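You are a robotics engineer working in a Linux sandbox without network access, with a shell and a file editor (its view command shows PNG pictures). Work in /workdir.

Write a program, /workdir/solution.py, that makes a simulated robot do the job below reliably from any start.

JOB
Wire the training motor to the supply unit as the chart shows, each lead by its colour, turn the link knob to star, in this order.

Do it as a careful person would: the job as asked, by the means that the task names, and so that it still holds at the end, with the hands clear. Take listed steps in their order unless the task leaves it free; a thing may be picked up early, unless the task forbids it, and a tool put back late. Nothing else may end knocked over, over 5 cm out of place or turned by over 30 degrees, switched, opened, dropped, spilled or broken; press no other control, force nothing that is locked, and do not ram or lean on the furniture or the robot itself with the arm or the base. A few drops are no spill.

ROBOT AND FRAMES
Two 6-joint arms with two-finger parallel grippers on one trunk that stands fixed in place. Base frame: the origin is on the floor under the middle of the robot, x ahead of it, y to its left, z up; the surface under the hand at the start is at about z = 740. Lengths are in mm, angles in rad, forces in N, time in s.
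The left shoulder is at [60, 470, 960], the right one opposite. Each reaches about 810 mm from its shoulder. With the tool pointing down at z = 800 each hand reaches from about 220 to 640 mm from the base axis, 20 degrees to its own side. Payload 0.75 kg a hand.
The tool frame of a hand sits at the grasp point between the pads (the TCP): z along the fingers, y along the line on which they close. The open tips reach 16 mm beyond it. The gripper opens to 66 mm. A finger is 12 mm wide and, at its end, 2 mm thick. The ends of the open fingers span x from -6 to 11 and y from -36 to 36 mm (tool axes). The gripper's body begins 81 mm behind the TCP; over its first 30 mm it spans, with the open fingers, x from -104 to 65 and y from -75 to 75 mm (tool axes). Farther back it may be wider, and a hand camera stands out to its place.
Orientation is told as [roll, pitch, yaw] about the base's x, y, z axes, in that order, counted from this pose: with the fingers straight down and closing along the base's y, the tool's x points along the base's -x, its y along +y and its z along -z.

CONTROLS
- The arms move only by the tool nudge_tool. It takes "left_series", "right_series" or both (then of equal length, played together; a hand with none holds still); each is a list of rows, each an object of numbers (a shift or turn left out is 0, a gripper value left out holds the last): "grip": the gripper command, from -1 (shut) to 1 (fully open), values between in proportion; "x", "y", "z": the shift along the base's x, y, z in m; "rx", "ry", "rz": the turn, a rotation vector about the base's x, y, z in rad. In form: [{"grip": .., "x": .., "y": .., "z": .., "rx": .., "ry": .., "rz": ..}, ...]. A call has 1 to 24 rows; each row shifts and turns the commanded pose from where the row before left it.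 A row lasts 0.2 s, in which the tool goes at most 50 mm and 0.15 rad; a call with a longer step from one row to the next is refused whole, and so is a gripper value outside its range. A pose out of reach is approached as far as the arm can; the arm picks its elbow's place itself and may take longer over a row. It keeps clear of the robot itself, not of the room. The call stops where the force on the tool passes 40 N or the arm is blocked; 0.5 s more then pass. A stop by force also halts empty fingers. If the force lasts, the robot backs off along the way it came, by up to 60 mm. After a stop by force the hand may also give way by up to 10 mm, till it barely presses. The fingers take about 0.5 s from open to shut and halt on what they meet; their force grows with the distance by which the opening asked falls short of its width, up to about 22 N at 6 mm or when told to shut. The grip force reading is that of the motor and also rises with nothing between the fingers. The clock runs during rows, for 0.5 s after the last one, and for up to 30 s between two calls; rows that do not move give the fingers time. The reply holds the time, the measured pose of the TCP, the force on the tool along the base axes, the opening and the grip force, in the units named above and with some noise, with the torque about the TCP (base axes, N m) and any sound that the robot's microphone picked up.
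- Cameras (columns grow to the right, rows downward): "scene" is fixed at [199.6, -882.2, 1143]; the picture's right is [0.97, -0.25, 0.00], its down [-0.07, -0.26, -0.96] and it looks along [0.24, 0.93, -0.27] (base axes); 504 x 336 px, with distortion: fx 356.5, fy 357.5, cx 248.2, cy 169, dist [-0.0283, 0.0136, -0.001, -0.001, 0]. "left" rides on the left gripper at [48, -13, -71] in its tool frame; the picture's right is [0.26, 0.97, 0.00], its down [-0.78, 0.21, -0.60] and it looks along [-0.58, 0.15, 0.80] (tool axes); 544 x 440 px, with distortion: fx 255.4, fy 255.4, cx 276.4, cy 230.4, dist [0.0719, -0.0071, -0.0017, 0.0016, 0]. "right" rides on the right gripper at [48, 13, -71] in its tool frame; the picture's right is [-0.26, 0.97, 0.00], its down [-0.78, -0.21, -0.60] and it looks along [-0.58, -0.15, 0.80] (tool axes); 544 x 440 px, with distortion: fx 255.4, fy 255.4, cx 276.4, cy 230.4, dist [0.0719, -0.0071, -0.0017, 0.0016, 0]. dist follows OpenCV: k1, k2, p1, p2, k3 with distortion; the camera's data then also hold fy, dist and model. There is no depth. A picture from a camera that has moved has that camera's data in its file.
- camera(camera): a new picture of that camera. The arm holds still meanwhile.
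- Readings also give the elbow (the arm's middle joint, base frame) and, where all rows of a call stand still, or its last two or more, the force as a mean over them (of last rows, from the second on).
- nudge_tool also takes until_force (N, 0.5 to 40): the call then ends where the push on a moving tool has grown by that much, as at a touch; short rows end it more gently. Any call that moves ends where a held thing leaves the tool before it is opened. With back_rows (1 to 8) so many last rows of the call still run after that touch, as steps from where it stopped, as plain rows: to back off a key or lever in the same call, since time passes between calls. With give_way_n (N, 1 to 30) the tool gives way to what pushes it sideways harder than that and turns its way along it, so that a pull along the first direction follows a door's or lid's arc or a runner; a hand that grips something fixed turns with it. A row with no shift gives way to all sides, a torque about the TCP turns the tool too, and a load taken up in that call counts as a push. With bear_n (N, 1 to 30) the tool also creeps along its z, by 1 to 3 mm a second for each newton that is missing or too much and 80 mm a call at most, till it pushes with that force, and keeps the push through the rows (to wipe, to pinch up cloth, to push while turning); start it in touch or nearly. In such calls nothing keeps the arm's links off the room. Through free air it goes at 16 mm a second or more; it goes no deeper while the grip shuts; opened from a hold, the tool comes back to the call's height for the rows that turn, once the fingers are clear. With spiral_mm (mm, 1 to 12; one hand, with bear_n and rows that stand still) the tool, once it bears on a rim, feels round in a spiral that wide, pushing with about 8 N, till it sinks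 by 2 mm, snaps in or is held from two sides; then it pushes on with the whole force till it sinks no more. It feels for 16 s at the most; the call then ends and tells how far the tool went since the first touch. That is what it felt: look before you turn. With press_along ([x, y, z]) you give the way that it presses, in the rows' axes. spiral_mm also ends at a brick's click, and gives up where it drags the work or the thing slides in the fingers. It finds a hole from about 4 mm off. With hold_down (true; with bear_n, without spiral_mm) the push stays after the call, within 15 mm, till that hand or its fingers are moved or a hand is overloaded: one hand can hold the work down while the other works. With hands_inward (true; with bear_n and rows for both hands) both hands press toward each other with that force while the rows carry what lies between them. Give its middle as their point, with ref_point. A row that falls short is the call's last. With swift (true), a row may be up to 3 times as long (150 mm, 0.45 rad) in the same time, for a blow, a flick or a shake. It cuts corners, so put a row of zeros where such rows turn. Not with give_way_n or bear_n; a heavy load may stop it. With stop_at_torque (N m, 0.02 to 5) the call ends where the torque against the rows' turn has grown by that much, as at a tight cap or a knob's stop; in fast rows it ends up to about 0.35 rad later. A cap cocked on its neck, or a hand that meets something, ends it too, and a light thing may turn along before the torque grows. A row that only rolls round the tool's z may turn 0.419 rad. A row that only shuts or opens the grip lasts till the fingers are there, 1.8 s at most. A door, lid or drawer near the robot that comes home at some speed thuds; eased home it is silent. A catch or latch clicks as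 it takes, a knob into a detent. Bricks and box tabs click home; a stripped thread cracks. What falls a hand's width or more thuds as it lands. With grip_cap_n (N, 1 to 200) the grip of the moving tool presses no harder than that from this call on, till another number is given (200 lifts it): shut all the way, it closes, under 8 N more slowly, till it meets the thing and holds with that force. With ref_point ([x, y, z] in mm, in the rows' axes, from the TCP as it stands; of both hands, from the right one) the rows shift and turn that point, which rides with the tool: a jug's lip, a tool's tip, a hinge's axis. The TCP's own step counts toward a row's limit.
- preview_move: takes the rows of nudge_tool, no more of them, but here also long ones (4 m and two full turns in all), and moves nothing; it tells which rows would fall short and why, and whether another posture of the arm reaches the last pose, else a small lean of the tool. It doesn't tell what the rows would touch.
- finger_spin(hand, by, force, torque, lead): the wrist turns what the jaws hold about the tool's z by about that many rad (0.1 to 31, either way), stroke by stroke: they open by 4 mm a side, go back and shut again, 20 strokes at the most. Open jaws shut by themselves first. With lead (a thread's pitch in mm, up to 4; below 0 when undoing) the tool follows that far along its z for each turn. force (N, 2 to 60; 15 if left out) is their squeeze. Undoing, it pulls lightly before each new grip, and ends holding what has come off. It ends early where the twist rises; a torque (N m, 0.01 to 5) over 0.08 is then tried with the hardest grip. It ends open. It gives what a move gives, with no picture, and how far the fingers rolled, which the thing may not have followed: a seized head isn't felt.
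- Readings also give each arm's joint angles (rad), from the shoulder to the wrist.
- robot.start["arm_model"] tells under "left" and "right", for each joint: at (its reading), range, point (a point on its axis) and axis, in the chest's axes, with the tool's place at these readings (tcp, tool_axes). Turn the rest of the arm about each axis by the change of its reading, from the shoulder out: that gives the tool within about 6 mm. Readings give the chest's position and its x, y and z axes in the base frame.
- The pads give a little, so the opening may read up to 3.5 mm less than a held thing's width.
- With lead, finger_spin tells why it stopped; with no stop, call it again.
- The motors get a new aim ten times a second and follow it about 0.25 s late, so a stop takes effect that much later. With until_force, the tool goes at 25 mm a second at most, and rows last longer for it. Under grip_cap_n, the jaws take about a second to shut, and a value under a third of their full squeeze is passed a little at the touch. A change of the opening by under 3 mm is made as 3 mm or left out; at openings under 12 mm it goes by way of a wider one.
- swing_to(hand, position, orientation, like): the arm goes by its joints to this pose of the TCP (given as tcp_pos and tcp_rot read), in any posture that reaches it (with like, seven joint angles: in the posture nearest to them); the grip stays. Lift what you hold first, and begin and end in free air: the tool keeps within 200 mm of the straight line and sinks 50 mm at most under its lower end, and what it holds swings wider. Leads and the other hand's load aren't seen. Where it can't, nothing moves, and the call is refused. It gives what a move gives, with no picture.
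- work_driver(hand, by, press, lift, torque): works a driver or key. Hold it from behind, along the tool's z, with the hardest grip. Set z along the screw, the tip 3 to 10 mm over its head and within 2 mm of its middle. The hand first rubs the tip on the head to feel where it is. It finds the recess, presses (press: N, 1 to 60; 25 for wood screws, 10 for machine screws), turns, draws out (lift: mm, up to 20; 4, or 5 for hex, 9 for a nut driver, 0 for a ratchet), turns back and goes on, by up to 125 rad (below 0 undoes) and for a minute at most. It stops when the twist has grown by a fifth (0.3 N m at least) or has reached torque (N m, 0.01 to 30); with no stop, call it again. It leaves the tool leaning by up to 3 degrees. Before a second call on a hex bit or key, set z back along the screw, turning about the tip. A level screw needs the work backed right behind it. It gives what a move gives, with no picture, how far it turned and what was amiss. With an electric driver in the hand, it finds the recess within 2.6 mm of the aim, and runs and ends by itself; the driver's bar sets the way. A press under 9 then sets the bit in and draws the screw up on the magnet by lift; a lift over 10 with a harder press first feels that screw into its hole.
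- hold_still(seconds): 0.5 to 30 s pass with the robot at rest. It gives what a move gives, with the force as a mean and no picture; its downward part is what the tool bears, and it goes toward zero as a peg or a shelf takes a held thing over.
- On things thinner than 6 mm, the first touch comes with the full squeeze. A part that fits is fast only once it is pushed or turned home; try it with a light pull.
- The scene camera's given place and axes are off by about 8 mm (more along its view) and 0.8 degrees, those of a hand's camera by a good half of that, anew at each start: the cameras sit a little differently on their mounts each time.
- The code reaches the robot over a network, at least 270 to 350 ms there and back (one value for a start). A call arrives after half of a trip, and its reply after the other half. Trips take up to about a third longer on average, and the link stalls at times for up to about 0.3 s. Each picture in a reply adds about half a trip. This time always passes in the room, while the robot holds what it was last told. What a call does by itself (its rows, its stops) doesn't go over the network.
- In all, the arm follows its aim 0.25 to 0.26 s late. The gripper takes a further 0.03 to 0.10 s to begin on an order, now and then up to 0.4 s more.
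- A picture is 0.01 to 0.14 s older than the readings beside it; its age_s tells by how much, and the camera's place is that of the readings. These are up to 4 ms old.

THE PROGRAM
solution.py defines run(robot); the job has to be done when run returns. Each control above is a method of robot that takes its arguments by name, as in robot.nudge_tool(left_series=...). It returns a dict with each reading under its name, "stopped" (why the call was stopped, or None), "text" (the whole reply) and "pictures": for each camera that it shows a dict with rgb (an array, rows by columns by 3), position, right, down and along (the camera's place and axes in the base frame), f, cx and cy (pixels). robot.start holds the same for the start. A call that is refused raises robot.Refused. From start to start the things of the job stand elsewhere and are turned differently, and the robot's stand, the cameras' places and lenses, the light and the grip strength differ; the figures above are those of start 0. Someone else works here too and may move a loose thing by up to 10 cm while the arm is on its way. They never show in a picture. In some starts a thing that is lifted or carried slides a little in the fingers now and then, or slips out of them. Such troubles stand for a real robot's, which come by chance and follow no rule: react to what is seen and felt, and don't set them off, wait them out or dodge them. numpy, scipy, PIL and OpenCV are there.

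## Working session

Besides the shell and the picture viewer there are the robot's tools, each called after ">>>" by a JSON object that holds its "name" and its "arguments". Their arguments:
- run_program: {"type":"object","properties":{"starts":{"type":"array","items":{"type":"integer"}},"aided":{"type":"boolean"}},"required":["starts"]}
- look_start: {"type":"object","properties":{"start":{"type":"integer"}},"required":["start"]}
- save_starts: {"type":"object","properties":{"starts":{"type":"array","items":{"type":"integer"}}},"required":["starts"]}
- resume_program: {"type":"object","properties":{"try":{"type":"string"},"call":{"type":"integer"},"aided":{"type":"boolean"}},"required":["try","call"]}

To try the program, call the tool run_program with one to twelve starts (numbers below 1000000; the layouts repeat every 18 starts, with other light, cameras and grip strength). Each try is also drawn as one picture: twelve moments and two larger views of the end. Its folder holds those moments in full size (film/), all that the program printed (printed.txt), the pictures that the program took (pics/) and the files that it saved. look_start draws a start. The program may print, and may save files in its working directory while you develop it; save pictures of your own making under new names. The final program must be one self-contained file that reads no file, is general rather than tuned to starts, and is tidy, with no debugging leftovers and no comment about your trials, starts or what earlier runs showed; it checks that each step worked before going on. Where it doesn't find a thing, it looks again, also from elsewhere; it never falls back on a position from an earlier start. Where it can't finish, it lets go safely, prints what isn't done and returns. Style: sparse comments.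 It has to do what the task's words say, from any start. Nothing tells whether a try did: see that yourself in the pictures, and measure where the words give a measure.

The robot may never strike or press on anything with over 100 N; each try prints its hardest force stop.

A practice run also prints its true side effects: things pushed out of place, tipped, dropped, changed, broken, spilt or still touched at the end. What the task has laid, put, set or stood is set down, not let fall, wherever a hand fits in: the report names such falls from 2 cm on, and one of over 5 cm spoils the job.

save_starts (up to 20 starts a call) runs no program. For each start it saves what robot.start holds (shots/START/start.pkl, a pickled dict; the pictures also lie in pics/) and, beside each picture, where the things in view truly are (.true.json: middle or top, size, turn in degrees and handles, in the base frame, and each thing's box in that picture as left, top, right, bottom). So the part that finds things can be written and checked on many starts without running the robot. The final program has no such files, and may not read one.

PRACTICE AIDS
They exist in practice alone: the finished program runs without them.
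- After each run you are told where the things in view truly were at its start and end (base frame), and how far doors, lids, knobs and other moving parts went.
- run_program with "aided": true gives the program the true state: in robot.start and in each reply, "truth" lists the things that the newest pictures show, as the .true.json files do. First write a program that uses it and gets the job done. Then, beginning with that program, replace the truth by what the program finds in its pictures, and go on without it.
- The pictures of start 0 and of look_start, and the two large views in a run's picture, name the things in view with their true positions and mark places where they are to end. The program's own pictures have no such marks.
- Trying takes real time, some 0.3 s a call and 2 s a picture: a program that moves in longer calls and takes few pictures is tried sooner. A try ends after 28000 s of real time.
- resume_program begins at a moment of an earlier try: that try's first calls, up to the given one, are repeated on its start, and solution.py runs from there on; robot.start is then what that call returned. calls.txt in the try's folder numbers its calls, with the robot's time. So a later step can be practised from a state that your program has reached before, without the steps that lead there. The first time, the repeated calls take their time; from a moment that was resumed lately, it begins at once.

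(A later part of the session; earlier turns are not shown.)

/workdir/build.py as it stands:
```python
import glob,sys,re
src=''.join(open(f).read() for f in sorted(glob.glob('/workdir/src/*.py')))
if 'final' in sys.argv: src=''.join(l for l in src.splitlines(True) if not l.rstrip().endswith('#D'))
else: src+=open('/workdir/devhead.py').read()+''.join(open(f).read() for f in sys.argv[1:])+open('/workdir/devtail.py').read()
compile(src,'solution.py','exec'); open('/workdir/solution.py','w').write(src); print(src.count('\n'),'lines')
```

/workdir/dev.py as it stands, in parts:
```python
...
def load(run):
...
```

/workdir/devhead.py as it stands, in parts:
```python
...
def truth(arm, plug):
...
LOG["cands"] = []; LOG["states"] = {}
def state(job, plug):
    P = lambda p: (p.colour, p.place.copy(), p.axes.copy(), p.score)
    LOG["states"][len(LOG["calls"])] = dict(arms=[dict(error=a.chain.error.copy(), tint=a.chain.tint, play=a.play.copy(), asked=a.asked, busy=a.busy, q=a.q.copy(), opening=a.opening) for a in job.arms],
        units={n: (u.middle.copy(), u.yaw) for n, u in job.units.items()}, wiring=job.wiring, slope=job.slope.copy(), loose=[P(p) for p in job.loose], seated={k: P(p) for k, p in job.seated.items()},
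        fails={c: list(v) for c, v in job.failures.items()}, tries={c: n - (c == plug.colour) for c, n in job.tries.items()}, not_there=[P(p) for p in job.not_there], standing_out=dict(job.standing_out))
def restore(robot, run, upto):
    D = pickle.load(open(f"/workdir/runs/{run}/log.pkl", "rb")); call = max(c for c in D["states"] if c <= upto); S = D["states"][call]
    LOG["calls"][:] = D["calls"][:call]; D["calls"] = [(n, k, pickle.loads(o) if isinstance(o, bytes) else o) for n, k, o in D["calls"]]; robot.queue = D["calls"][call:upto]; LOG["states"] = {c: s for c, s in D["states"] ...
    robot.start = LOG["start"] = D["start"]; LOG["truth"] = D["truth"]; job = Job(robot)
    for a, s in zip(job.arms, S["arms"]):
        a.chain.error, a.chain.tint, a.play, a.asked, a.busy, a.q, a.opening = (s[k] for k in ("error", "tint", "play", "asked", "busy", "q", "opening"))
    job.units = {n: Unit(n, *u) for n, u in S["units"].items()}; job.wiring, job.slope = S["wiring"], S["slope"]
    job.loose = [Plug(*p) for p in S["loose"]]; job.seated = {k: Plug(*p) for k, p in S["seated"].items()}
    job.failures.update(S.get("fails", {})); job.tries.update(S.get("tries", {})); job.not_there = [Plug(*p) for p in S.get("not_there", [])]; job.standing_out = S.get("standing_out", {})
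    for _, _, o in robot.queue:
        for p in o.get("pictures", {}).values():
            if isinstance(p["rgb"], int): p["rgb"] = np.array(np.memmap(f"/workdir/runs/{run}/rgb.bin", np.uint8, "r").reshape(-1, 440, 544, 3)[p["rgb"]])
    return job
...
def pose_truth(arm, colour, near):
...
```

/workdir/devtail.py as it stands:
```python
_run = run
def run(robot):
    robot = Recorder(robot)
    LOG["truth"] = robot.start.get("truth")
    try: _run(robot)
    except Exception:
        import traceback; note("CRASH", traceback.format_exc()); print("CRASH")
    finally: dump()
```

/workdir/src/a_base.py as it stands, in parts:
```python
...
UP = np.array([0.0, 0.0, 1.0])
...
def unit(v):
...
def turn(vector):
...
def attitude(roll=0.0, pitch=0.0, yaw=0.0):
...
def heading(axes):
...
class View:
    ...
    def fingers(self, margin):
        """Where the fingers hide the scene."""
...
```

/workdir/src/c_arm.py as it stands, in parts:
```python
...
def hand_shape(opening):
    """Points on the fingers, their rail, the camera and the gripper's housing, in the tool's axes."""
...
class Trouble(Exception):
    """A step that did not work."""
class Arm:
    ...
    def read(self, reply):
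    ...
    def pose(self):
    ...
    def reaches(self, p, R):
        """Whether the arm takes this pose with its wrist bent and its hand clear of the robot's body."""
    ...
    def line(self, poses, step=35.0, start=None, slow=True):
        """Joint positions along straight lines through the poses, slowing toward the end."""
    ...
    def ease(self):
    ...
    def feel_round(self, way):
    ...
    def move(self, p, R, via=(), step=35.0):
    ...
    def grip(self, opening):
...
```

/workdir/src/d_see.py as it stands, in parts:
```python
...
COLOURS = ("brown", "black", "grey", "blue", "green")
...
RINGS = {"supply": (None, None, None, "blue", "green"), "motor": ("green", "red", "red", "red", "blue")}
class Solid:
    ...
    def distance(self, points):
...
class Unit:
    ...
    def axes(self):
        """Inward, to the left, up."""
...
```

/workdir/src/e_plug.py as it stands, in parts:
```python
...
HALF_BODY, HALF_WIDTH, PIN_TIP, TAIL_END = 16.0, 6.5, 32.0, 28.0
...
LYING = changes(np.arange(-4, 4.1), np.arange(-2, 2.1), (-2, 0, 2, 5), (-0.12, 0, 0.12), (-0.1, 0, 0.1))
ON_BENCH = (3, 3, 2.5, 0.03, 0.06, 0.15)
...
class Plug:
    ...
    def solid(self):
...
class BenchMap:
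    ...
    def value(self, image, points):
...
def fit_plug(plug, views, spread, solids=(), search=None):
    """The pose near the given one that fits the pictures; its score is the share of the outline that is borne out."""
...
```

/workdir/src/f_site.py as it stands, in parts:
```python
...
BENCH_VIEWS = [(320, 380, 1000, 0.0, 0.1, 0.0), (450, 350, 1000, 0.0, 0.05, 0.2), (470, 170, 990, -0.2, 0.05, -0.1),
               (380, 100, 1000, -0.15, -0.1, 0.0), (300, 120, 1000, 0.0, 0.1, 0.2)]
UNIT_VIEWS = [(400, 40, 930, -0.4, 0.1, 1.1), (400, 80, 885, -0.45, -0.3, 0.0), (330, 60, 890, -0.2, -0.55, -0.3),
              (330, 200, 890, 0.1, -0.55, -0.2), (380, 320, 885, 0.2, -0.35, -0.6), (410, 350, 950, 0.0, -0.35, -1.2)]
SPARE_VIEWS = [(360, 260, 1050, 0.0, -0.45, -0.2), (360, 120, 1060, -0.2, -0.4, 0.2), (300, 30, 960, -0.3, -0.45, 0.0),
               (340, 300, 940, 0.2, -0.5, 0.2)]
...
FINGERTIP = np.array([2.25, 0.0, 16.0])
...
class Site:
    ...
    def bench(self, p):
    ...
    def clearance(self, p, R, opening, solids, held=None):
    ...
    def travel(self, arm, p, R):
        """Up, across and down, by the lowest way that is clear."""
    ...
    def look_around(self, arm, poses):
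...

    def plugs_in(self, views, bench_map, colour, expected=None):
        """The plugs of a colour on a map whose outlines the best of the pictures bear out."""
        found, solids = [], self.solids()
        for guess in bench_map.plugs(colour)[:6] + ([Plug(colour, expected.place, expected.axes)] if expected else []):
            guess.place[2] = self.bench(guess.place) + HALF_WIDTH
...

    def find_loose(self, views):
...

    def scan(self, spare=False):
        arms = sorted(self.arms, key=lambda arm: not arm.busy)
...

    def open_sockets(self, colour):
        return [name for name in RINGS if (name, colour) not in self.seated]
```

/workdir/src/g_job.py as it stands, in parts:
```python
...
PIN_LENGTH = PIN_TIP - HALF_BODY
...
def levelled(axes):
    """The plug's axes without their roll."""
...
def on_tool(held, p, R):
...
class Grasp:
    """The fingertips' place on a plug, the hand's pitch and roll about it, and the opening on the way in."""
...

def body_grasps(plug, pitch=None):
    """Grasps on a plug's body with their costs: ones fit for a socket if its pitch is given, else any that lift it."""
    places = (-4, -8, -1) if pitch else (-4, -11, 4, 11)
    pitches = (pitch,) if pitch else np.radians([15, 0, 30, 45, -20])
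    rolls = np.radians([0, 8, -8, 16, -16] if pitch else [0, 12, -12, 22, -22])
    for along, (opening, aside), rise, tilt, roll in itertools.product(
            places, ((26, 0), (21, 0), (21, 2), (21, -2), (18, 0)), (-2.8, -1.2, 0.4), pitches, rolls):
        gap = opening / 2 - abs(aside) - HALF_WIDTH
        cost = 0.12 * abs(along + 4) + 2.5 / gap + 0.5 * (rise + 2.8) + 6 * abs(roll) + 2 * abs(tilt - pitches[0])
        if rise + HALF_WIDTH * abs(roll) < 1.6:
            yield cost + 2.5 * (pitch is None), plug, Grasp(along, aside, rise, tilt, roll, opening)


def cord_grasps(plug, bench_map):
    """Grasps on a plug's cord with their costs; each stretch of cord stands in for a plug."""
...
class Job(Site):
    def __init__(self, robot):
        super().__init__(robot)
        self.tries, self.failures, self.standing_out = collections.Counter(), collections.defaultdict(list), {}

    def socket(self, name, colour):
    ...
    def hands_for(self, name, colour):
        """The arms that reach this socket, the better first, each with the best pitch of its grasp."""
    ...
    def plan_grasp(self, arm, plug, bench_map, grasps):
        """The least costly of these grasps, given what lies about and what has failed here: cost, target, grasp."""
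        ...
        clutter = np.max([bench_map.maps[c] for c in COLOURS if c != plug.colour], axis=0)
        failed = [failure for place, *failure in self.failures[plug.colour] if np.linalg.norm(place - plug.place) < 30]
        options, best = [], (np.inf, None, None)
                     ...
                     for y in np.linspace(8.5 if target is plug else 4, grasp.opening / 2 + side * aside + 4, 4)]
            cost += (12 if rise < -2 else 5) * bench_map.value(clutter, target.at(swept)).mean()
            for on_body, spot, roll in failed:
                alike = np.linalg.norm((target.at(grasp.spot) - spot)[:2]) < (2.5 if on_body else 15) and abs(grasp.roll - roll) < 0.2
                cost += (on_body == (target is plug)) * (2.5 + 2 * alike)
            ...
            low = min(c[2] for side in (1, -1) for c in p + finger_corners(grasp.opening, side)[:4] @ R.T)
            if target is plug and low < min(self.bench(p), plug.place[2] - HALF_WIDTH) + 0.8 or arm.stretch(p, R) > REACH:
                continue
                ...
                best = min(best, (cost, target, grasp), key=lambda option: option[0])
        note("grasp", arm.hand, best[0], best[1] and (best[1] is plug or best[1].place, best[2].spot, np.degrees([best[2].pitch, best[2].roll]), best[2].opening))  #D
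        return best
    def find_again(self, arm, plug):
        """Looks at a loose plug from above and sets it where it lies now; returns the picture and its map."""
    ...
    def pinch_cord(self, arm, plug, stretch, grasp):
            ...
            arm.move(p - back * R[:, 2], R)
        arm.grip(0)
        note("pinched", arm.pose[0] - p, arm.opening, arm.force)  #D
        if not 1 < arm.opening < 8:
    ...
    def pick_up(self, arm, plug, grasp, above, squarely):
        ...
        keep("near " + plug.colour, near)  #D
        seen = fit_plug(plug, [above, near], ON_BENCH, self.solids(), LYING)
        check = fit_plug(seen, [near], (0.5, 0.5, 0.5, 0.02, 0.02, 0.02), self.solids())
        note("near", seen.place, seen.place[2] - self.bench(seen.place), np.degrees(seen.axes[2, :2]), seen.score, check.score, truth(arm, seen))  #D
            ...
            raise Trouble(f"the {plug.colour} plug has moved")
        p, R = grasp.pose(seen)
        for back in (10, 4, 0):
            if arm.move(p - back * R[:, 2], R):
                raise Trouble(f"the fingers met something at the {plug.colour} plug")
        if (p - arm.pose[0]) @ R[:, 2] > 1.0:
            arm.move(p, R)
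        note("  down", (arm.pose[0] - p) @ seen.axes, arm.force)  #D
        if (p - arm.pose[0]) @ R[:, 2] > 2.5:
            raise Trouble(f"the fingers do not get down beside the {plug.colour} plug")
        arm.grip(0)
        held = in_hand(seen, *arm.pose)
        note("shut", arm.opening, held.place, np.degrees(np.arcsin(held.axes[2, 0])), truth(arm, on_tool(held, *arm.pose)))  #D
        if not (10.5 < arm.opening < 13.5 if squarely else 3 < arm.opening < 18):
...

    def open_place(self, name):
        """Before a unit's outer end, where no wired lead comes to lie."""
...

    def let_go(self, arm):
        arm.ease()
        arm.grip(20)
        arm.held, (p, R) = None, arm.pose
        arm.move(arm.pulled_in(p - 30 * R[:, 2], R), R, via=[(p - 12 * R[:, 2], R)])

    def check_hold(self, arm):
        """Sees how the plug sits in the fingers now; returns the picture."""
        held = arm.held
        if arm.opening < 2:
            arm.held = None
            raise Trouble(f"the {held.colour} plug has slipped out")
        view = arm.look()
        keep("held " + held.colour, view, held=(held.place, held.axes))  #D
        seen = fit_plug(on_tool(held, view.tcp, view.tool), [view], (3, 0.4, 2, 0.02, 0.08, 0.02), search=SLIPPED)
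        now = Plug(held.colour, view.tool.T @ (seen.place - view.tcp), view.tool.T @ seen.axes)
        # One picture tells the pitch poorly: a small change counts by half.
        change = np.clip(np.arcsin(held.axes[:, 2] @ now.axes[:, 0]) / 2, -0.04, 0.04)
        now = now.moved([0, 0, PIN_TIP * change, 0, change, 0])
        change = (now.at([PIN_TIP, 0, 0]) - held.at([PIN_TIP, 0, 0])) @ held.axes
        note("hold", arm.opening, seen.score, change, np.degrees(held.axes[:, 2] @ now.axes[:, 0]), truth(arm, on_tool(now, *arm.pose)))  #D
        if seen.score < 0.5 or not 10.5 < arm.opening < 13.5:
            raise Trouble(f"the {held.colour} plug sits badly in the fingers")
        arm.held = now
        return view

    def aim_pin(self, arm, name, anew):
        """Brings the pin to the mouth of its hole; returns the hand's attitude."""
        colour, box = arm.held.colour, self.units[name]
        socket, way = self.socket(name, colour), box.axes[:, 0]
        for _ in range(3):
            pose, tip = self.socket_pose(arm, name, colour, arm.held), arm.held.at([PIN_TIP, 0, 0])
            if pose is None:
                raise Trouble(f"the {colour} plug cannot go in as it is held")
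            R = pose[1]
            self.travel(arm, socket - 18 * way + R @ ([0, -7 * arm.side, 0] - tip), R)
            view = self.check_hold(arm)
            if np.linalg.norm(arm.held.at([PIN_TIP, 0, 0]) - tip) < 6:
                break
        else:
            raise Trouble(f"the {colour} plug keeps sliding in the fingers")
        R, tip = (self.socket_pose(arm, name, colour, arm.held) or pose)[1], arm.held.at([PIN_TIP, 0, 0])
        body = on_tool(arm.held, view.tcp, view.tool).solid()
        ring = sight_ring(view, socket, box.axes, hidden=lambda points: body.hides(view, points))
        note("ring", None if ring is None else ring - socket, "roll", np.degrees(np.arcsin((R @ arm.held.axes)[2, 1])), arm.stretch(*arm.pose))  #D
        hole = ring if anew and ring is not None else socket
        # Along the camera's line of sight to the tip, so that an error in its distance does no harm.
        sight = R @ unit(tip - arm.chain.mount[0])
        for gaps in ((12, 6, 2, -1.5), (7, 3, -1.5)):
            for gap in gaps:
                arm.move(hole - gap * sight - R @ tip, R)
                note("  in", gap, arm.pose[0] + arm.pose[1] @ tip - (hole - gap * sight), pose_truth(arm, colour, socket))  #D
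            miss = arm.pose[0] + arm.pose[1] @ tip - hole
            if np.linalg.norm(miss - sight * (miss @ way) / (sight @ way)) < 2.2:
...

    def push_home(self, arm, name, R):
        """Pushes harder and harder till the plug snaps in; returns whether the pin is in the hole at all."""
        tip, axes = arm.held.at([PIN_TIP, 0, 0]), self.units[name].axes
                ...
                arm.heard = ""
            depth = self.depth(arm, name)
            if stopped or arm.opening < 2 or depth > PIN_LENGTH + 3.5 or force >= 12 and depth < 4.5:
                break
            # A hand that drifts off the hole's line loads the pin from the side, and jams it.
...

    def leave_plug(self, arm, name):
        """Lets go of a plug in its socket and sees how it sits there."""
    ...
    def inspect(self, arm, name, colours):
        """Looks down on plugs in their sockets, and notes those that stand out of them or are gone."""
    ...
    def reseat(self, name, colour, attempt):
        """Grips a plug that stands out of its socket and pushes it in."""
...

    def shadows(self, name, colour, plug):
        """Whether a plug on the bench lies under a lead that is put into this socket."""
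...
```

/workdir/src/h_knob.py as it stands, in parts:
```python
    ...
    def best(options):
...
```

```bash
cd /workdir && cp -r src src_027 && cat > p1.py <<'EOF'
import re
def sub(path, old, new):
    s = open(path).read(); assert s.count(old) == 1, (path, old[:60], s.count(old)); open(path, 'w').write(s.replace(old, new))
def between(path, first, nxt, new):
    s = open(path).read(); assert s.count(first) == 1, first; i = s.index(first); j = s.index(nxt, i + 1) if nxt else len(s)
    open(path, 'w').write(s[:i] + new + s[j:])
EOF
cat > p2.py <<'EOF'
from p1 import *
G, F, C = 'src/g_job.py', 'src/f_site.py', 'src/c_arm.py'
between(G, 'def body_grasps(', 'def cord_grasps(', '''def body_grasps(plug, pitch=None):
    """Grasps on a plug's body with their costs: ones fit for a socket if its pitch is given, else any that lift it."""
    places = (-4, -8, -1) if pitch else (-4, -11, 4, 11)
    pitches = (pitch,) if pitch else np.radians([15, 0, 30, 45, -20])
    rolls = np.radians([0, 8, -8, 14, -14] if pitch else [0, 12, -12, 22, -22])
    for along, (opening, aside), rise, tilt, roll in itertools.product(
            places, ((26, 0), (22, 0), (22, 2), (22, -2), (18, 0)), (-2.8, -1.2, 0.4), pitches, rolls):
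        gap = opening / 2 * np.cos(roll) - abs(aside) - HALF_WIDTH
        cost = 0.12 * abs(along + 4) + 16 / gap ** 2 + 0.5 * (rise + 2.8) + 6 * abs(roll) + 2 * abs(tilt - pitches[0])
        if rise + HALF_WIDTH * abs(roll) < 1.6:
            yield cost + 2.5 * (pitch is None), plug, Grasp(along, aside, rise, tilt, roll, opening)


''')
sub(G, '''        self.tries, self.failures, self.standing_out = collections.Counter(), collections.defaultdict(list), {}
''', '''        self.tries, self.failures = collections.Counter(), collections.defaultdict(list)
        self.standing_out, self.moved_aside, self.taken_from = {}, set(), None
''')
sub(G, '''        failed = [failure for''', '''        # A cord that lies along the plug would be caught between the fingers. Glare on black passes for grey.
        foreign = [bench_map.maps[c] for c in COLOURS if c != plug.colour and (c, plug.colour) != ("grey", "black")]
        covered = bench_map.value(np.max(foreign, axis=0), plug.at([[x, y, 0] for x in range(-14, 15, 2) for y in (-3, 0, 3)])).mean()
        failed = [failure for''')
sub(G, '''            cost += (12 if rise < -2 else 5) * bench_map.value(clutter, target.at(swept)).mean()
''', '''            cost += (12 if rise < -2 else 5) * bench_map.value(clutter, target.at(swept)).mean()
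            cost += 25 * max(0, covered - 0.15) * (target is plug)
''')
sub(G, "plug.place[2] - HALF_WIDTH) + 0.8 or", "plug.place[2] - HALF_WIDTH) or")
sub(G, 'note("grasp", arm.hand, best[0],', 'note("grasp", arm.hand, covered, best[0],')
between(G, '        seen = fit_plug(plug, [above, near], ON_BENCH', '        check = fit_plug', '''        seen = self.fit_lying(plug, [above, near])
''')
between(G, '''        p, R = grasp.pose(seen)
''', '''        arm.grip(0)
        held = in_hand''', '''        p, R = grasp.pose(seen)
        down = levelled(seen.axes) @ attitude(0, -grasp.pitch, 0)[:, 2]
        for back in (14, 10, 5, 0, 0):
            stopped = arm.move(p - back * down, R)
            short = (p - arm.pose[0]) @ down
            if stopped or short < 1 or back < 10 and short > back + 4:
                break
        note("  down", (arm.pose[0] - p) @ seen.axes, arm.force)  #D
        if stopped or short > 2.5:
            self.let_go(arm)
            raise Trouble(f"the fingers do not get down beside the {plug.colour} plug")
''')
between(G, '    def open_place(', '    def let_go(', '''    def rake(self, plug):
        """Draws a plug away from a unit that it lies against, with shut fingers set down behind it; returns whether it could."""
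        wall, solids = min((box.solid() for box in self.units.values()), key=lambda s: s.distance(plug.place)), self.solids(-3)
        arms = sorted(self.arms, key=lambda arm: abs(arm.chain.points[1, 1] - plug.place[1]))
        for along, tilt, arm, yaw in itertools.product((-27, -40, 26), (0, 0.3, -0.3, 0.55, -0.55), arms, (0, np.pi)):
            spot = plug.at([along, 0, 0])
            gap = wall.distance(spot)
            out = unit([*(wall.distance(spot + np.eye(3)[:2]) - gap), 0])
            R = np.column_stack([np.cross(out, UP), out, UP]) @ turn([-0.47, 0, 0]) @ attitude(0, tilt, yaw)
            p = np.r_[(spot - min(gap, 10) * out)[:2], self.bench(spot) + 2] - R @ FINGERTIP
            stroke = [p + ahead * out + rise * UP for ahead, rise in ((8, 60), (8, 30), (0, 20), (0, 9), (0, 0), (30, 0), (60, 0), (60, 40))]
            if gap < 25 and all(self.clearance(at, R, 0, solids) > 0.5 and arm.reaches(at, R) for at in stroke):
                note("RAKE", arm.hand, along, tilt, yaw, gap, out)  #D
                arm.grip(0)
                self.travel(arm, stroke[1], R)
                for at in stroke[2:]:
                    arm.move(at, R, step=10)
                    note("  rake", arm.pose[0] - at, arm.force, truth(arm, plug))  #D
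                plug.place = plug.place + 35 * out
                return True
        return False

    def open_place(self, name):
        """Before a unit's outer end, where no wired lead comes to lie."""
        box = self.units[name]
        return box.middle + box.axes @ [-150, -130 * self.inward(name), 0]

    def put_down(self, arm, goal):
        """Lays what is held on an open part of the bench, as near the goal as its lead and the arm allow."""
        held, yaw = arm.held, heading(arm.pose[1] @ arm.held.axes)
        front = min(box.middle[0] for box in self.units.values())
        ends = [(p.place, 0.7) for p in self.loose] + [(p.place, 3) for p in self.seated.values()]
        ends = [end for end, p in zip(ends, [*self.loose, *self.seated.values()]) if p.colour == held.colour]

        def cost(spot):
            crowd = sum(max(0, 75 - np.linalg.norm(spot - p.place)) for p in self.loose)
            pull = sum(weight * max(0, np.linalg.norm(spot - end) - 390) for end, weight in ends)
            return np.linalg.norm((spot - goal)[:2]) + 5 * crowd + pull

        spots = [np.array([x, y, self.bench([x, y])]) for x in np.arange(front - 120, front - 215, -22) for y in np.arange(-350, 351, 25)]
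        for spot in sorted(spots, key=cost):
            R = turn(yaw * UP) @ held.axes.T
            p = spot + HALF_WIDTH * UP - R @ held.place
            p[2] += 1.5 + max(0, spot[2] - (p + hand_shape(13) @ R.T)[:, 2].min())
            if self.clearance(p, R, 26, self.solids(), held) > 8 and arm.reaches(p, R):
                self.travel(arm, p + 12 * UP, R)
                arm.move(p, R, step=6)
                break
        note("put down", on_tool(held, *arm.pose).place, arm.opening)  #D
        if arm.opening > 1:
            self.loose.append(on_tool(held, *arm.pose))
        self.let_go(arm)

''')
sub(G, "        arm.grip(20)\n        arm.held, (p, R)", "        arm.grip(max(20, arm.asked or 0))\n        arm.held, (p, R)")
between(G, '        for gaps in ((12, 6, 2, -1.5)', '    def push_home(', '''        for _ in range(3):
            for gap in (12, 6, 2, -1.5):
                arm.move(hole - gap * sight - R @ tip, R)
                note("  in", gap, arm.pose[0] + arm.pose[1] @ tip - (hole - gap * sight), pose_truth(arm, colour, socket))  #D
                miss = arm.pose[0] + arm.pose[1] @ tip - hole
                miss = np.linalg.norm(miss - sight * (miss @ way) / (sight @ way))
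                if miss > 14:
                    raise Trouble(f"something holds the {colour} plug back")
            if miss < 2:
                break
        return R

    def pin_place(self, arm, name):
        """How deep the pin's tip is in its socket, and how far off the hole's line."""
        plug = on_tool(arm.held, *arm.pose)
        depth, *across = (plug.at([PIN_TIP, 0, 0]) - self.socket(name, plug.colour)) @ self.units[name].axes
        return depth, np.linalg.norm(across)

    def pin_is_in(self, arm, name, least):
        depth, off = self.pin_place(arm, name)
        return depth > least and off < 5

''')
sub(G, '"""Pushes harder and harder till the plug snaps in; returns whether the pin is in the hole at all."""', '"""Pushes harder and harder till the plug snaps in, unless its pin is not in the hole."""')
sub(G, '''            depth = self.depth(arm, name)
            if stopped or arm.opening < 2 or depth > PIN_LENGTH + 3.5 or force >= 12 and depth < 4.5:
''', '''            depth, off = self.pin_place(arm, name)
            if stopped or arm.opening < 2 or depth > PIN_LENGTH + 3.5 or off > 6 or force >= 12 and depth < 4.5:
''')
between(G, '''        arm.ease()
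        return "snap" in arm.heard or''', '    def leave_plug(', '''        arm.ease()

    def insert(self, arm, name):
        colour, way = arm.held.colour, self.units[name].axes[:, 0]
        for attempt in range(4):
            R = self.aim_pin(arm, name, attempt > 0)
            arm.heard = ""
            self.push_home(arm, name, R)
            depth, off = self.pin_place(arm, name)
            if "snap" not in arm.heard and depth < 7 and off < 3.5 and attempt % 2 == 0:
                note("MISSED")  #D
                arm.feel_round(way)
                note("felt", *self.pin_place(arm, name), pose_truth(arm, colour, self.socket(name, colour)), arm.reply["stopped"])  #D
                if self.pin_is_in(arm, name, 4.5):
                    self.push_home(arm, name, R)
            if "snap" not in arm.heard and self.pin_is_in(arm, name, 7):
                with contextlib.suppress(Trouble):
                    self.check_hold(arm)
            if arm.held is None:
                raise Trouble(f"the {colour} plug has slipped out")
            if "snap" in arm.heard or self.pin_is_in(arm, name, 7):
                return self.leave_plug(arm, name)
            note("MISSED again", *self.pin_place(arm, name))  #D
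            for _ in range(2):
                arm.move(arm.pose[0] - (self.pin_place(arm, name)[0] + 12) * way, R, step=8)
        raise Trouble(f"the {colour} plug does not go into the {name}'s socket")

''')
between(G, '    def shadows(', None, '''    def inward(self, name):
        """On which side of a unit the other one stands: 1 for its left."""
        return np.sign(np.mean([box.middle[1] for box in self.units.values()]) - self.units[name].middle[1])

    def unit_for(self, plug):
        twins = [p.place[1] for p in self.loose if p.colour == plug.colour and p is not plug]
        between = np.mean([box.middle[1] for box in self.units.values()])
        names = sorted(self.open_sockets(plug.colour), key=self.inward)
        return names[0] if plug.place[1] > (twins + [between])[0] else names[-1]

    def covers(self, plug, other):
        """Whether the other plug comes to lie under this one or its cord once it is in its socket."""
        name = self.unit_for(plug)
        ahead, aside, _ = (other.place - self.socket(name, plug.colour)) @ self.units[name].axes
        span = 120 if len(self.open_sockets(plug.colour)) == 2 else 330
        return other is not plug and (-105 < ahead < 10 and abs(aside) < 65 or -180 < ahead < 10 and -25 < aside * self.inward(name) < span)

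    def next_task(self):
        """The plug to take next, and whether it is only to be moved out of another's way."""
        def cost(plug):
            name = self.unit_for(plug)
            outward = -self.inward(name) * self.socket(name, plug.colour)[1]
            covered = sum(self.covers(plug, other) for other in self.loose)
            return 0.01 * outward + 25 * (not self.arms[name == "motor"].busy) + 7 * self.tries[plug.colour] + 20 * covered

        plug = min(self.loose, key=cost)
        in_the_way = [p for p in self.loose if self.covers(plug, p) and (self.unit_for(p), p.colour) not in self.moved_aside]
        return (in_the_way + [plug])[0], bool(in_the_way)

    def choose_grasp(self, arm, plug, pitch, bench_map):
        """A grasp fit for the socket unless one that only shifts the plug is surer: cost, target, grasp, arm, whether it is fit."""
        options = [(*self.plan_grasp(arm, plug, bench_map, body_grasps(plug, pitch) if pitch else []), arm, True)]
        if options[0][0] > 5.5:
            grasps = [*body_grasps(plug), *cord_grasps(plug, bench_map)]
            options += [(*self.plan_grasp(other, plug, bench_map, grasps), other, False) for other in self.arms]
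        return min(options, key=lambda option: option[0] + 2 * (option[3] is not arm))

    def connect(self, plug, aside):
        """Puts the plug into its socket, or else moves it to where it can be taken better."""
        name = self.unit_for(plug)
        state(self)  #D
        self.tries[plug.colour] += not aside
        hands = self.hands_for(name, plug.colour)
        if not hands:
            raise Trouble(f"the {name}'s socket for the {plug.colour} lead is out of reach")
        within = [arm for arm in self.arms if np.linalg.norm((plug.place - arm.chain.points[1])[:2]) < 700]
        arm, pitch = ([hand for hand in hands if hand[0] in within] or hands)[0]
        if arm not in within:
            arm, pitch = self.arms[int(plug.place[1] < 0)], None
        if aside:
            self.moved_aside.add((name, plug.colour))
        note("TASK", plug.colour, name, arm.hand, pitch and np.degrees(pitch), plug.place, "ASIDE" * aside)  #D
        above, bench_map = self.find_again(arm, plug)
        cost, target, grasp, arm, fit = self.choose_grasp(arm, plug, None if aside else pitch, bench_map)
        if cost > 11 and self.rake(plug):
            return
        if grasp is None:
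            raise Trouble(f"the {plug.colour} plug cannot be grasped where it lies")
        self.failures[plug.colour].append((plug.place, target is plug, target.at(grasp.spot), grasp.roll))
        goal, self.taken_from = self.open_place(name), target.place
        if target is plug:
            self.pick_up(arm, plug, grasp, above, fit)
        else:
            self.pinch_cord(arm, plug, target, grasp)
            goal = goal + np.linalg.norm(target.place - plug.place) * unit(goal - plug.place)
        if fit:
            self.insert(arm, name)
        else:
            self.put_down(arm, goal)

    def recover(self):
        """Leaves the hands empty and free."""
        for arm in self.arms:
            arm.ease()
            if arm.opening < 2:
                arm.held = None
            for goal in (self.taken_from, arm.pose[0], None):
                if arm.held:
                    with contextlib.suppress(Trouble):
                        self.let_go(arm) if goal is None else self.put_down(arm, goal)

    def wire(self):
        """Goes on till all ten plugs are seen to be home; returns whether they are."""
        repushes, scans, counted, stale = collections.Counter(), collections.Counter(), 10, False
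        for _ in range(60):
            todo = [key for key, gap in self.standing_out.items() if repushes[key] < (4 if gap else 1)]
            try:
                if todo:
                    repushes[todo[0]] += 1
                    self.reseat(*todo[0], repushes[todo[0]] - 1)
                elif len(self.seated) == 10:
                    self.standing_out = {}
                    for name in sorted(RINGS, key=lambda name: not self.arms[name == "motor"].busy):
                        self.inspect(self.arms[name == "motor"], name, sorted(COLOURS, key=lambda c: abs(self.wiring[c][name] - 2.1)))
                    if len(self.seated) == 10 and all(repushes[key] >= 4 for key in self.standing_out):
                        return not self.standing_out
                elif not self.loose and scans[len(self.seated)] >= 3:
                    break
                elif (not self.loose or self.count() < counted
                      or stale and not self.arms[self.unit_for(self.next_task()[0]) == "motor"].busy):
                    scans[len(self.seated)] += 1
                    self.scan()
                    counted, stale = self.count(), False
                else:
                    stale = True
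                    self.connect(*self.next_task())
            except Trouble as trouble:
                print(f"Trying anew: {trouble}.")
                note("TROUBLE", trouble)  #D
                self.recover()
        return False
''')
sub(F, '''    def plugs_in(self''', '''    def fit_lying(self, plug, views):
        """A plug's pose on the bench or on what lies there."""
        seen, level = fit_plug(plug, views, ON_BENCH, self.solids(), LYING), self.bench(plug.place) + HALF_WIDTH
        if seen.place[2] < level - 3:
            flat = Plug(plug.colour, [*plug.place[:2], level], turn(heading(plug.axes) * UP))
            seen = fit_plug(flat, views, (3, 3, 0.1, 0.01, 0.01, 0.15), self.solids(), LYING[~LYING[:, [2, 4]].any(1)])
        return seen

    def plugs_in(self''')
between(F, '    def scan(self', '    def open_sockets', '''    def scan(self):
        """Finds the loose plugs anew, with more pictures while some are missing; those not seen stay noted where they lay."""
        views, before = [], self.loose
        for poses in (BENCH_VIEWS, UNIT_VIEWS[1:5], SPARE_VIEWS):
            views += [v for arm in sorted(self.arms, key=lambda arm: not arm.busy) for v in self.look_around(arm, poses)]
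            self.find_loose(views)
            if self.count() == 10:
                return
        for plug in before:
            seen = [p for p in self.loose if p.colour == plug.colour]
            if len(seen) < len(self.open_sockets(plug.colour)) and all(np.linalg.norm(p.place - plug.place) > 150 for p in seen):
                self.loose.append(plug)

    def count(self):
        return len(self.loose) + len(self.seated)

''')
sub('devhead.py', 'def state(job, plug):', 'def state(job):')
sub('devhead.py', 'tries={c: n - (c == plug.colour) for c, n in job.tries.items()}', 'tries=dict(job.tries), aside=set(job.moved_aside)')
sub('devhead.py', '''job.standing_out = S.get("standing_out", {})''', '''job.standing_out = S.get("standing_out", {}); job.moved_aside = S.get("aside", set())''')
EOF
python p2.py && python build.py && cat > t63.py <<'EOF'
exec(open('t35.py').read().split("if __name__")[0])
def note(*a): pass
# order that the new rule gives from logged states (plugs assumed to stay put)
for d in sorted(glob.glob('runs/027_*')+glob.glob('runs/021_*'),key=lambda d:int(d.split('start')[1])):
    D=pickle.load(open(d+'/log.pkl','rb')); S=D['states'][min(D['states'])]
    class R: start=D['start']
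    job=Job(R); job.units={n:Unit(n,*u) for n,u in S['units'].items()}; job.wiring,job.slope=S['wiring'],S['slope']
    job.loose=[Plug(*p) for p in S['loose']]; job.arms[0].busy=True; out=[]
    while job.loose:
        p,aside=job.next_task(); n=job.unit_for(p)
        for a in job.arms: a.busy=a is job.arms[n=='motor']
        if aside: job.moved_aside.add((n,p.colour)); out.append(f'({p.colour[:3]}{p.place[:2].astype(int)})'); p.place=job.open_place(n)
        else:
            c=sum(job.covers(p,o) for o in job.loose); job.loose.remove(p); job.seated[n,p.colour]=p; out.append(n[0]+'.'+p.colour[:5]+'!'*c)
    print(d[5:],*out)
EOF
python t63.py
```

```text
1941 lines
021_start0 s.green s.blue s.grey (bro[399 173]) s.black s.brown m.green m.black m.brown m.blue m.grey
027_start1 s.green s.blue (bla[514 104]) s.grey s.brown s.black m.green m.black m.brown (blu[ 433 -244]) m.grey m.blue
021_start1 s.green s.blue (bla[514 104]) s.grey s.brown s.black m.green m.black m.brown (blu[ 434 -244]) m.grey m.blue
021_start2 s.green s.blue s.black s.grey s.brown m.green m.black m.brown m.grey m.blue
027_start3 s.green s.blue s.grey s.black s.brown m.green m.black (blu[ 436 -233]) m.brown m.grey m.blue
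027_start4 s.green s.blue s.grey s.brown s.black m.green m.black m.brown m.blue m.grey
021_start4 s.green s.blue s.grey s.brown s.black m.green m.black m.brown m.blue m.grey
027_start5 s.green s.blue (bro[351 201]) s.black s.grey s.brown m.green m.black m.brown m.blue m.grey
027_start6 s.green s.blue s.grey (bro[366 181]) s.black s.brown m.green m.black m.blue m.brown m.grey
021_start6 s.green s.blue s.grey (bro[365 182]) s.black s.brown m.green m.black m.blue m.brown m.grey
021_start7 s.green (bro[510 139]) s.blue s.black s.brown m.green m.black m.brown m.grey m.blue
021_start8 s.green s.blue s.grey s.black s.brown m.green m.black m.brown m.blue m.grey
027_start9 s.green s.blue (bro[432  63]) s.grey s.black s.brown m.green m.black m.brown m.grey m.blue
021_start10 s.green s.blue s.grey s.black s.brown m.green m.black (gre[356 -38]) m.brown m.blue m.grey
021_start11 s.green s.blue s.grey s.black s.brown m.green m.black m.brown m.grey m.blue
027_start12 s.green s.blue s.brown s.grey s.black m.green m.black m.brown m.grey m.blue
021_start13 s.green s.blue s.black s.grey s.brown m.green m.black m.brown m.grey m.blue
027_start14 s.green s.blue s.grey s.black s.brown m.green m.black m.brown m.grey m.blue
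021_start14 s.green s.blue s.grey s.black s.brown m.green m.black m.brown m.grey m.blue
027_start15 s.green s.blue s.grey s.black s.brown m.green m.black m.brown m.grey m.blue
021_start16 s.green s.blue (bro[322 147]) s.black s.grey s.brown m.green m.black m.blue m.brown m.grey
027_start17 s.green s.black s.blue s.grey s.brown m.green m.black m.brown m.blue
```

```bash
cd /workdir && cat > mkexp.py <<'EOF'
import sys,os
run,call=sys.argv[1:3]; pre=sys.argv[3] if len(sys.argv)>3 else 'pass'
open('exp_r.py','w').write(f'''
def run(robot):
    job = restore(robot, "{run}", {call}); {pre}
    note("WIRED", job.wire())
''')
os.system('python build.py exp_r.py')
EOF
python mkexp.py 027_start15 206; sed -n 204,208p runs/027_start15/calls.txt | cut -c1-150
```

```text
1945 lines
204 379.2 s camera
205 381.4 s nudge_tool
206 381.8 s camera
207 388.8 s nudge_tool
208 389.2 s camera
```

>>> {"name": "resume_program", "arguments": {"try": "027_start15", "call": 206, "aided": true}}

```text
start 15: the program ran to its end; ended at 1245 s after 473 calls; force stops 0; side effects: none; picture: runs/028_start15/film.png
truly, at the start (base frame, mm): brown lead middle [455.0, 86.0, 743.0]; brown plug middle [420.0, 345.0, 746.0], turned 130.0 degrees; brown plug middle [490.0, -174.0, 746.0], turned 141.0 degrees; black lead middle [515.0, -6.0, 743.0]; black plug middle [507.0, 255.0, 746.0], turned 48.0 degrees; black plug middle [523.0, -269.0, 746.0], turned 57.0 degrees; grey lead middle [397.0, -80.0, 743.0]; grey plug middle [406.0, 181.0, 746.0], turned 12.0 degrees; grey plug middle [388.0, -337.0, 746.0], turned -44.0 degrees; blue lead middle [434.0, 3.0, 743.0]; blue plug middle [404.0, 261.0, 746.0], turned 116.0 degrees; blue plug middle [449.0, -258.0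, 746.0], turned 81.0 degrees; green lead middle [377.0, -124.0, 743.0]; green plug middle [348.0, 135.0, 746.0], turned -165.0 degrees; green plug middle [431.0, -378.0, 746.0], turned 47.0 degrees; link knob middle [582.0, -120.0, 830.0], turned to -45.0 degrees (shut -45.0, open 45.0)
truly, at the end (base frame, mm): brown lead middle [413.0, 46.0, 761.0]; brown plug middle [522.0, 210.0, 788.0], turned -82.0 degrees; brown plug middle [522.0, -120.0, 788.0], turned 101.0 degrees; black lead middle [479.0, 59.0, 758.0]; black plug middle [522.0, 170.0, 788.0], turned -147.0 degrees; black plug middle [522.0, -80.0, 788.0], turned 90.0 degrees; grey lead middle [400.0, -16.0, 763.0]; grey plug middle [522.0, 130.0, 788.0], turned -63.0 degrees; grey plug middle [522.0, -160.0, 788.0], turned 158.0 degrees; blue lead middle [402.0, -56.0, 761.0]; blue plug middle [522.0, 90.0, 788.0], turned -38.0 degrees; blue plug middle [522.0, -200.0, 788.0], turned 15.0 degrees; green lead middle [385.0, -9.0, 761.0]; green plug middle [522.0, 50.0, 788.0], turned -88.0 degrees; green plug middle [522.0, -40.0, 788.0], turned -91.0 degrees; link knob middle [582.0, -120.0, 830.0], turned to -45.0 degrees (shut -45.0, open 45.0)
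truly, parts that move: link knob turns from -45 (shut) to 45 (open) degrees: -45 at the start, -45 to -45 on the way, -45 at the end
Trying anew: the grey plug is not where it was.
Trying anew: the grey plug has moved.
Trying anew: the grey plug has moved.
Trying anew: the grey plug has moved.
Trying anew: the grey plug has moved.
Trying anew: the grey plug has moved.
```

```bash
cd /workdir && grep -v -E "view|  in |push|inspect" runs/028_start15/log.txt | cut -c1-170
```

```text
[227] loose brown[ 495 -188]1.66 black[339 121]1.34 grey[ 391 -311]1.26 blue[ 459 -306]1.66 green[ 433 -373]1.51
[244] loose brown[ 495 -188]1.61 black[339 121]1.36 blue[ 459 -306]1.65 green[ 433 -373]1.51
[261] loose brown[ 495 -188]1.58 black[339 121]1.36 blue[ 459 -306]1.65 green[ 433 -373]1.51
[261] TASK black supply left 15.0 [339.65 121.18 750.76] 
[264] grasp left 0.0 1.24 (True, array([-4. ,  0. , -2.8]), array([15., -8.]), 26)
[267] near [337.87 120.4  749.27] 7.18 [-1.62 -5.04] 0.96 0.95 T[331 127 748] e[ 1.3 -0.8  1. ]
[271]   down [0.16 0.14 0.28] [ 0.7 -0.3  1.8]
[272] shut 12.2 [-1.98 -0.   13.98] 14.94 T[329 125 747] e[2.8 0.7 2. ]
[276] hold 12.2 0.94 [ 1.48 -0.22 -0.35] 0.5 T[488 162 789] e[5.  1.  2.1]
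[276] ring [-0.   -0.05  0.48] roll -0.0 480.53
[289] SEATED supply black T[522 170 788] t90
[311] loose brown[ 496 -188]1.66 grey[ 391 -310]1.25 blue[ 459 -306]1.65 green[ 434 -373]1.50
[328] loose brown[ 496 -187]1.57 grey[ 391 -309]1.18 blue[ 459 -306]1.64 green[ 434 -373]1.51
[345] loose brown[ 495 -188]1.57 grey[ 391 -309]1.18 blue[ 459 -306]1.64 green[ 434 -373]1.58
[345] TASK green motor right 15.0 [ 434.21 -373.22  748.14] 
[347] grasp right 0.0 0.61 (True, array([-4. ,  0. , -2.8]), array([15.,  0.]), 26)
[350] near [ 435.14 -375.24  746.37] 4.6 [ 1.71 -1.08] 1.0 1.0 T[ 433 -382  746] e[ 4.3 -0.9  0.6]
[354]   down [0.37 0.02 0.27] [0.2 1.1 3.4]
[355] shut 12.2 [-2.01 -0.   14.42] 14.88 T[ 434 -382  747] e[ 3.8 -0.8 -0.4]
[358] hold 12.2 1.0 [-0.78 -0.92  1.6 ] 0.14 T[480 -36 785] e[5.1 1.6 1.1]
[358] ring [-0.    0.18  0.06] roll 12.0 537.24
[372] SEATED motor green T[522 -40 788] t90
[372] TASK brown motor right 15.0 [ 495.92 -188.13  748.66] 
[375] grasp right 0.0 1.89 (True, array([-4. ,  0. , -2.8]), array([15., 14.]), 26)
[378] near [ 496.54 -188.97  748.78] 6.79 [-0.59  1.62] 1.0 1.0 T[ 493 -197  746] e[3.6 0.  2.7]
[382]   down [ 0.67 -0.79  0.95] [2.8 5.8 8.5]
[383] shut 12.2 [-1.51  0.   14.63] 15.07 T[ 492 -197  748] e[2.8 0.  0.2]
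[386] hold 11.9 1.0 [0.19 0.   2.74] 1.01 T[ 486 -115  787] e[3.7 1.1 2.6]
[386] ring [-0.    0.23  0.08] roll -0.0 512.53
[399] SEATED motor brown T[ 522 -120  788] t91
[399] TASK grey motor right 15.0 [ 391.4  -309.7   748.21] 
[407] TROUBLE the grey plug is not where it was
[428] loose grey[ 364 -245]1.20 blue[ 459 -306]1.65
[445] loose blue[ 459 -306]1.65
[462] loose black[ 525 -169]1.23 blue[ 459 -306]1.66
[462] TASK black motor right 15.0 [ 525.71 -169.16  747.7 ] 
[465] grasp right 0.0 inf None
[465] grasp left 0.0 inf None
[465] grasp right 0.0 inf None
[465] RAKE right 26 0 0 10.78 [-1. -0.  0.]
[469]   rake [-0.54 -0.01 -1.99] [-9.9 -6.9  4.7] T[ 520 -179  746] e[4.3 0.4 2.6]
[470]   rake [-1.02 -1.29 -2.69] [-0.6 -0.8  3.5] T[ 520 -179  746] e[4.3 0.4 2.6]
[471]   rake [-0.56  0.2   3.78] [-11.5  -7.1  10.8] T[ 520 -179  746] e[4.3 0.4 2.6]
[472]   rake [ 3.06 -1.76  0.73] [ 7.5  5.  -3.4] T[ 501 -180  747] e[23.3  1.4  1.6]
[473]   rake [ 2.   -0.44 -0.06] [ 5.9  3.8 -4.2] T[ 473 -177  747] e[51.3 -1.6  1.6]
[474]   rake [-1.33 -1.1  -0.58] [ 0.2  0.1 -4.8] T[ 473 -177  746] e[51.3 -1.6  2.6]
[474] TASK black motor right 15.0 [ 490.29 -170.66  748.57] 
[478] grasp right 0.0 inf None
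[478] grasp left 0.0 inf None
[478] grasp right 0.0 4.1 (True, array([-4. ,  0. , -2.8]), array([-20.,   0.]), 26)
[481] near [ 479.88 -169.57  747.3 ] 5.31 [-0.29 -2.38] 0.96 0.99 T[ 473 -177  746] e[2.9 0.5 1.3]
[485]   down [-0.71  0.02  0.88] [-5.8 -5.6  2.9]
[486] shut 11.9 [-1.95 -0.   11.93] -20.18 T[ 475 -177  747] e[1.2 0.3 0.3]
[489] put down [ 412.99 -199.33  750.31] 11.9
[491] TASK black motor right 15.0 [ 412.99 -199.33  750.31] 
[494] grasp right 0.01 1.96 (True, array([-4. ,  0. , -1.2]), array([15.,  0.]), 26)
[497] near [ 411.11 -201.77  748.36] 6.47 [-10.44  -1.68] 0.76 0.71 T[ 406 -208  748] e[ 2.  -1.  -1.1]
[501]   down [-1.14  0.87  0.28] [-6.2 -6.   1.3]
[502] shut 11.9 [-2.67 -0.   16.47] 14.99 T[ 407 -209  748] e[ 1.6 -0.3 -1.1]
[505] hold 11.9 1.0 [-0.17 -0.15 -0.06] -0.84 T[485 -75 789] e[4.9 0.8 0. ]
[505] ring [-0.    0.39 -0.04] roll 0.0 542.17
[519] SEATED motor black T[522 -80 788] t89
[519] TASK blue motor right 15.0 [ 459.52 -306.2   747.99] 
[522] grasp right 0.0 0.44 (True, array([-4. ,  0. , -2.8]), array([15.,  0.]), 26)
[525] near [ 460.23 -308.58  746.24] 4.39 [ 2.02 -1.96] 1.0 1.0 T[ 458 -315  746] e[ 4.3 -1.3  0.5]
[529]   down [ 1.37 -0.3   0.3 ] [-1.5 -0.2  3.9]
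[530] shut 12.2 [-1.01 -0.   14.57] 15.05 T[ 459 -315  747] e[ 3.7 -1.2 -0.5]
[533] hold 12.2 1.0 [-0.44 -1.07  1.83] 0.22 T[ 486 -194  790] e[5.1 0.9 1.4]
[533] ring [-0.    0.34  0.2 ] roll -0.0 462.89
[547] SEATED motor blue T[ 522 -200  788] t90
[569] loose grey[ 364 -245]1.28
[569] TASK grey motor right 15.0 [ 364.73 -245.34  747.41] 
[572] grasp right 0.0 0.38 (True, array([-4. ,  0. , -2.8]), array([15.,  0.]), 26)
[575] near [ 366.38 -246.08  748.29] 6.47 [-0.15 -0.09] 0.54 0.45 T[ 364 -255  746] e[4.3 1.1 2.3]
[575] TROUBLE the grey plug has moved
[575] TASK grey motor right 15.0 [ 365.6  -247.78  745.62] 
[578] grasp right 0.0 3.24 (True, array([-1. ,  0. , -2.8]), array([15.,  0.]), 26)
[581] near [ 366.12 -246.02  748.28] 6.46 [-0.24 -0.09] 0.61 0.44 T[ 364 -255  746] e[4.1 1.2 2.2]
[581] TROUBLE the grey plug has moved
[581] TASK grey motor right 15.0 [ 365.19 -247.69  745.77] 
[584] grasp right 0.0 5.87 (True, array([-8. ,  0. , -2.8]), array([15.,  0.]), 26)
[584] grasp left 0.0 inf None
[584] grasp right 0.0 5.68 (array([ 358.04, -206.1 ,  744.31]), array([ 0,  0, -3]), array([0., 0.]), 20)
[590] pinched [ 0.17  0.85 -0.  ] 2.4 [1.5 2.4 5.1]
[592] put down [ 390.61 -226.69  749.21] 2.4
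[594] TASK grey motor right 15.0 [ 390.61 -226.69  749.21] 
[599] grasp right 0.0 0.4 (True, array([-4. ,  0. , -2.8]), array([15.,  0.]), 26)
[602] near [ 400.25 -266.08  748.3 ] 6.47 [-0.23 -0.1 ] 0.45 0.5 T[ 398 -275  746] e[3.8 1.1 2.3]
[602] TROUBLE the grey plug has moved
[602] TASK grey motor right 15.0 [ 399.65 -268.16  745.64] 
[605] grasp right 0.0 3.27 (True, array([-1. ,  0. , -2.8]), array([15.,  0.]), 26)
[608] near [ 399.66 -266.64  748.31] 6.48 [-0.14 -0.14] 0.62 0.47 T[ 398 -275  746] e[3.1 0.5 2.3]
[608] TROUBLE the grey plug has moved
[608] TASK grey motor right 15.0 [ 399.9  -267.99  745.53] 
[611] grasp right 0.0 5.88 (True, array([-8. ,  0. , -2.8]), array([15.,  0.]), 26)
[611] grasp left 0.0 inf None
[611] grasp right 0.0 5.68 (array([ 393.64, -225.45,  744.33]), array([ 0,  0, -3]), array([0., 0.]), 20)
[617] pinched [1.27 1.82 0.65] 2.4 [-3.2 -1.7  2.5]
[619] put down [ 367.88 -225.32  748.1 ] 2.4
[621] TASK grey motor right 15.0 [ 367.88 -225.32  748.1 ] 
[626] grasp right 0.0 10.39 (True, array([-4. ,  0. , -2.8]), array([15.,  0.]), 26)
[626] grasp left 0.0 inf None
[626] grasp right 0.0 10.68 (array([ 370.86, -224.42,  744.3 ]), array([ 0,  0, -3]), array([0., 0.]), 20)
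[629] near [ 376.75 -265.54  748.28] 6.48 [-0.11 -0.09] 0.57 0.4 T[ 374 -274  746] e[4.2 0.6 2.3]
[629] TROUBLE the grey plug has moved
[629] TASK grey motor right 15.0 [ 376.09 -266.96  745.29] 
[632] grasp right 0.0 13.25 (True, array([-1. ,  0. , -2.8]), array([15.,  0.]), 26)
[632] grasp left 0.0 inf None
[632] grasp right 0.0 10.68 (array([ 370.8 , -225.05,  744.3 ]), array([ 0,  0, -3]), array([0., 0.]), 20)
[638] pinched [ 0.8   1.06 -0.23] 2.4 [2.3 3.  7.3]
[640] put down [ 390.56 -225.39  749.57] 2.4
[642] TASK grey motor right 15.0 [ 390.56 -225.39  749.57] 
[647] grasp right 0.0 7.9 (True, array([-4. ,  0. , -2.8]), array([15.,  0.]), 26)
[647] grasp left 0.0 inf None
[647] grasp right 0.0 10.4 (True, array([-4. ,  0. , -2.8]), array([15.,  0.]), 26)
[650] near [ 396.86 -263.99  748.29] 6.46 [-0.29 -0.13] 0.61 0.54 T[ 395 -273  746] e[4.  1.3 2.3]
[654]   down [-1.09 -0.18 -0.24] [-4.9 -4.2  2.2]
[655] shut 12.2 [-3.14 -0.   14.24] 15.06 T[ 398 -272  748] e[1.8 0.5 0.3]
[658] hold 12.2 0.84 [ 1.03  0.31 -0.05] -1.1 T[ 486 -154  787] e[3.9 1.  1.2]
[658] ring [-0.    0.4  -0.07] roll -0.0 484.54
[670] MISSED
[671] STOP stopped in row 2 (right hand): it sank and bears again, or is held from two sides; the commanded pose is now the measured one
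[671] felt 17.5 3.05 T[ 522 -160  788] t91 stopped in row 2 (right hand): it sank and bears again, or is held from two sides; the commanded pose is now the measured one
[673] SEATED motor grey T[ 522 -160  788] t91
[679] WIRED True
```

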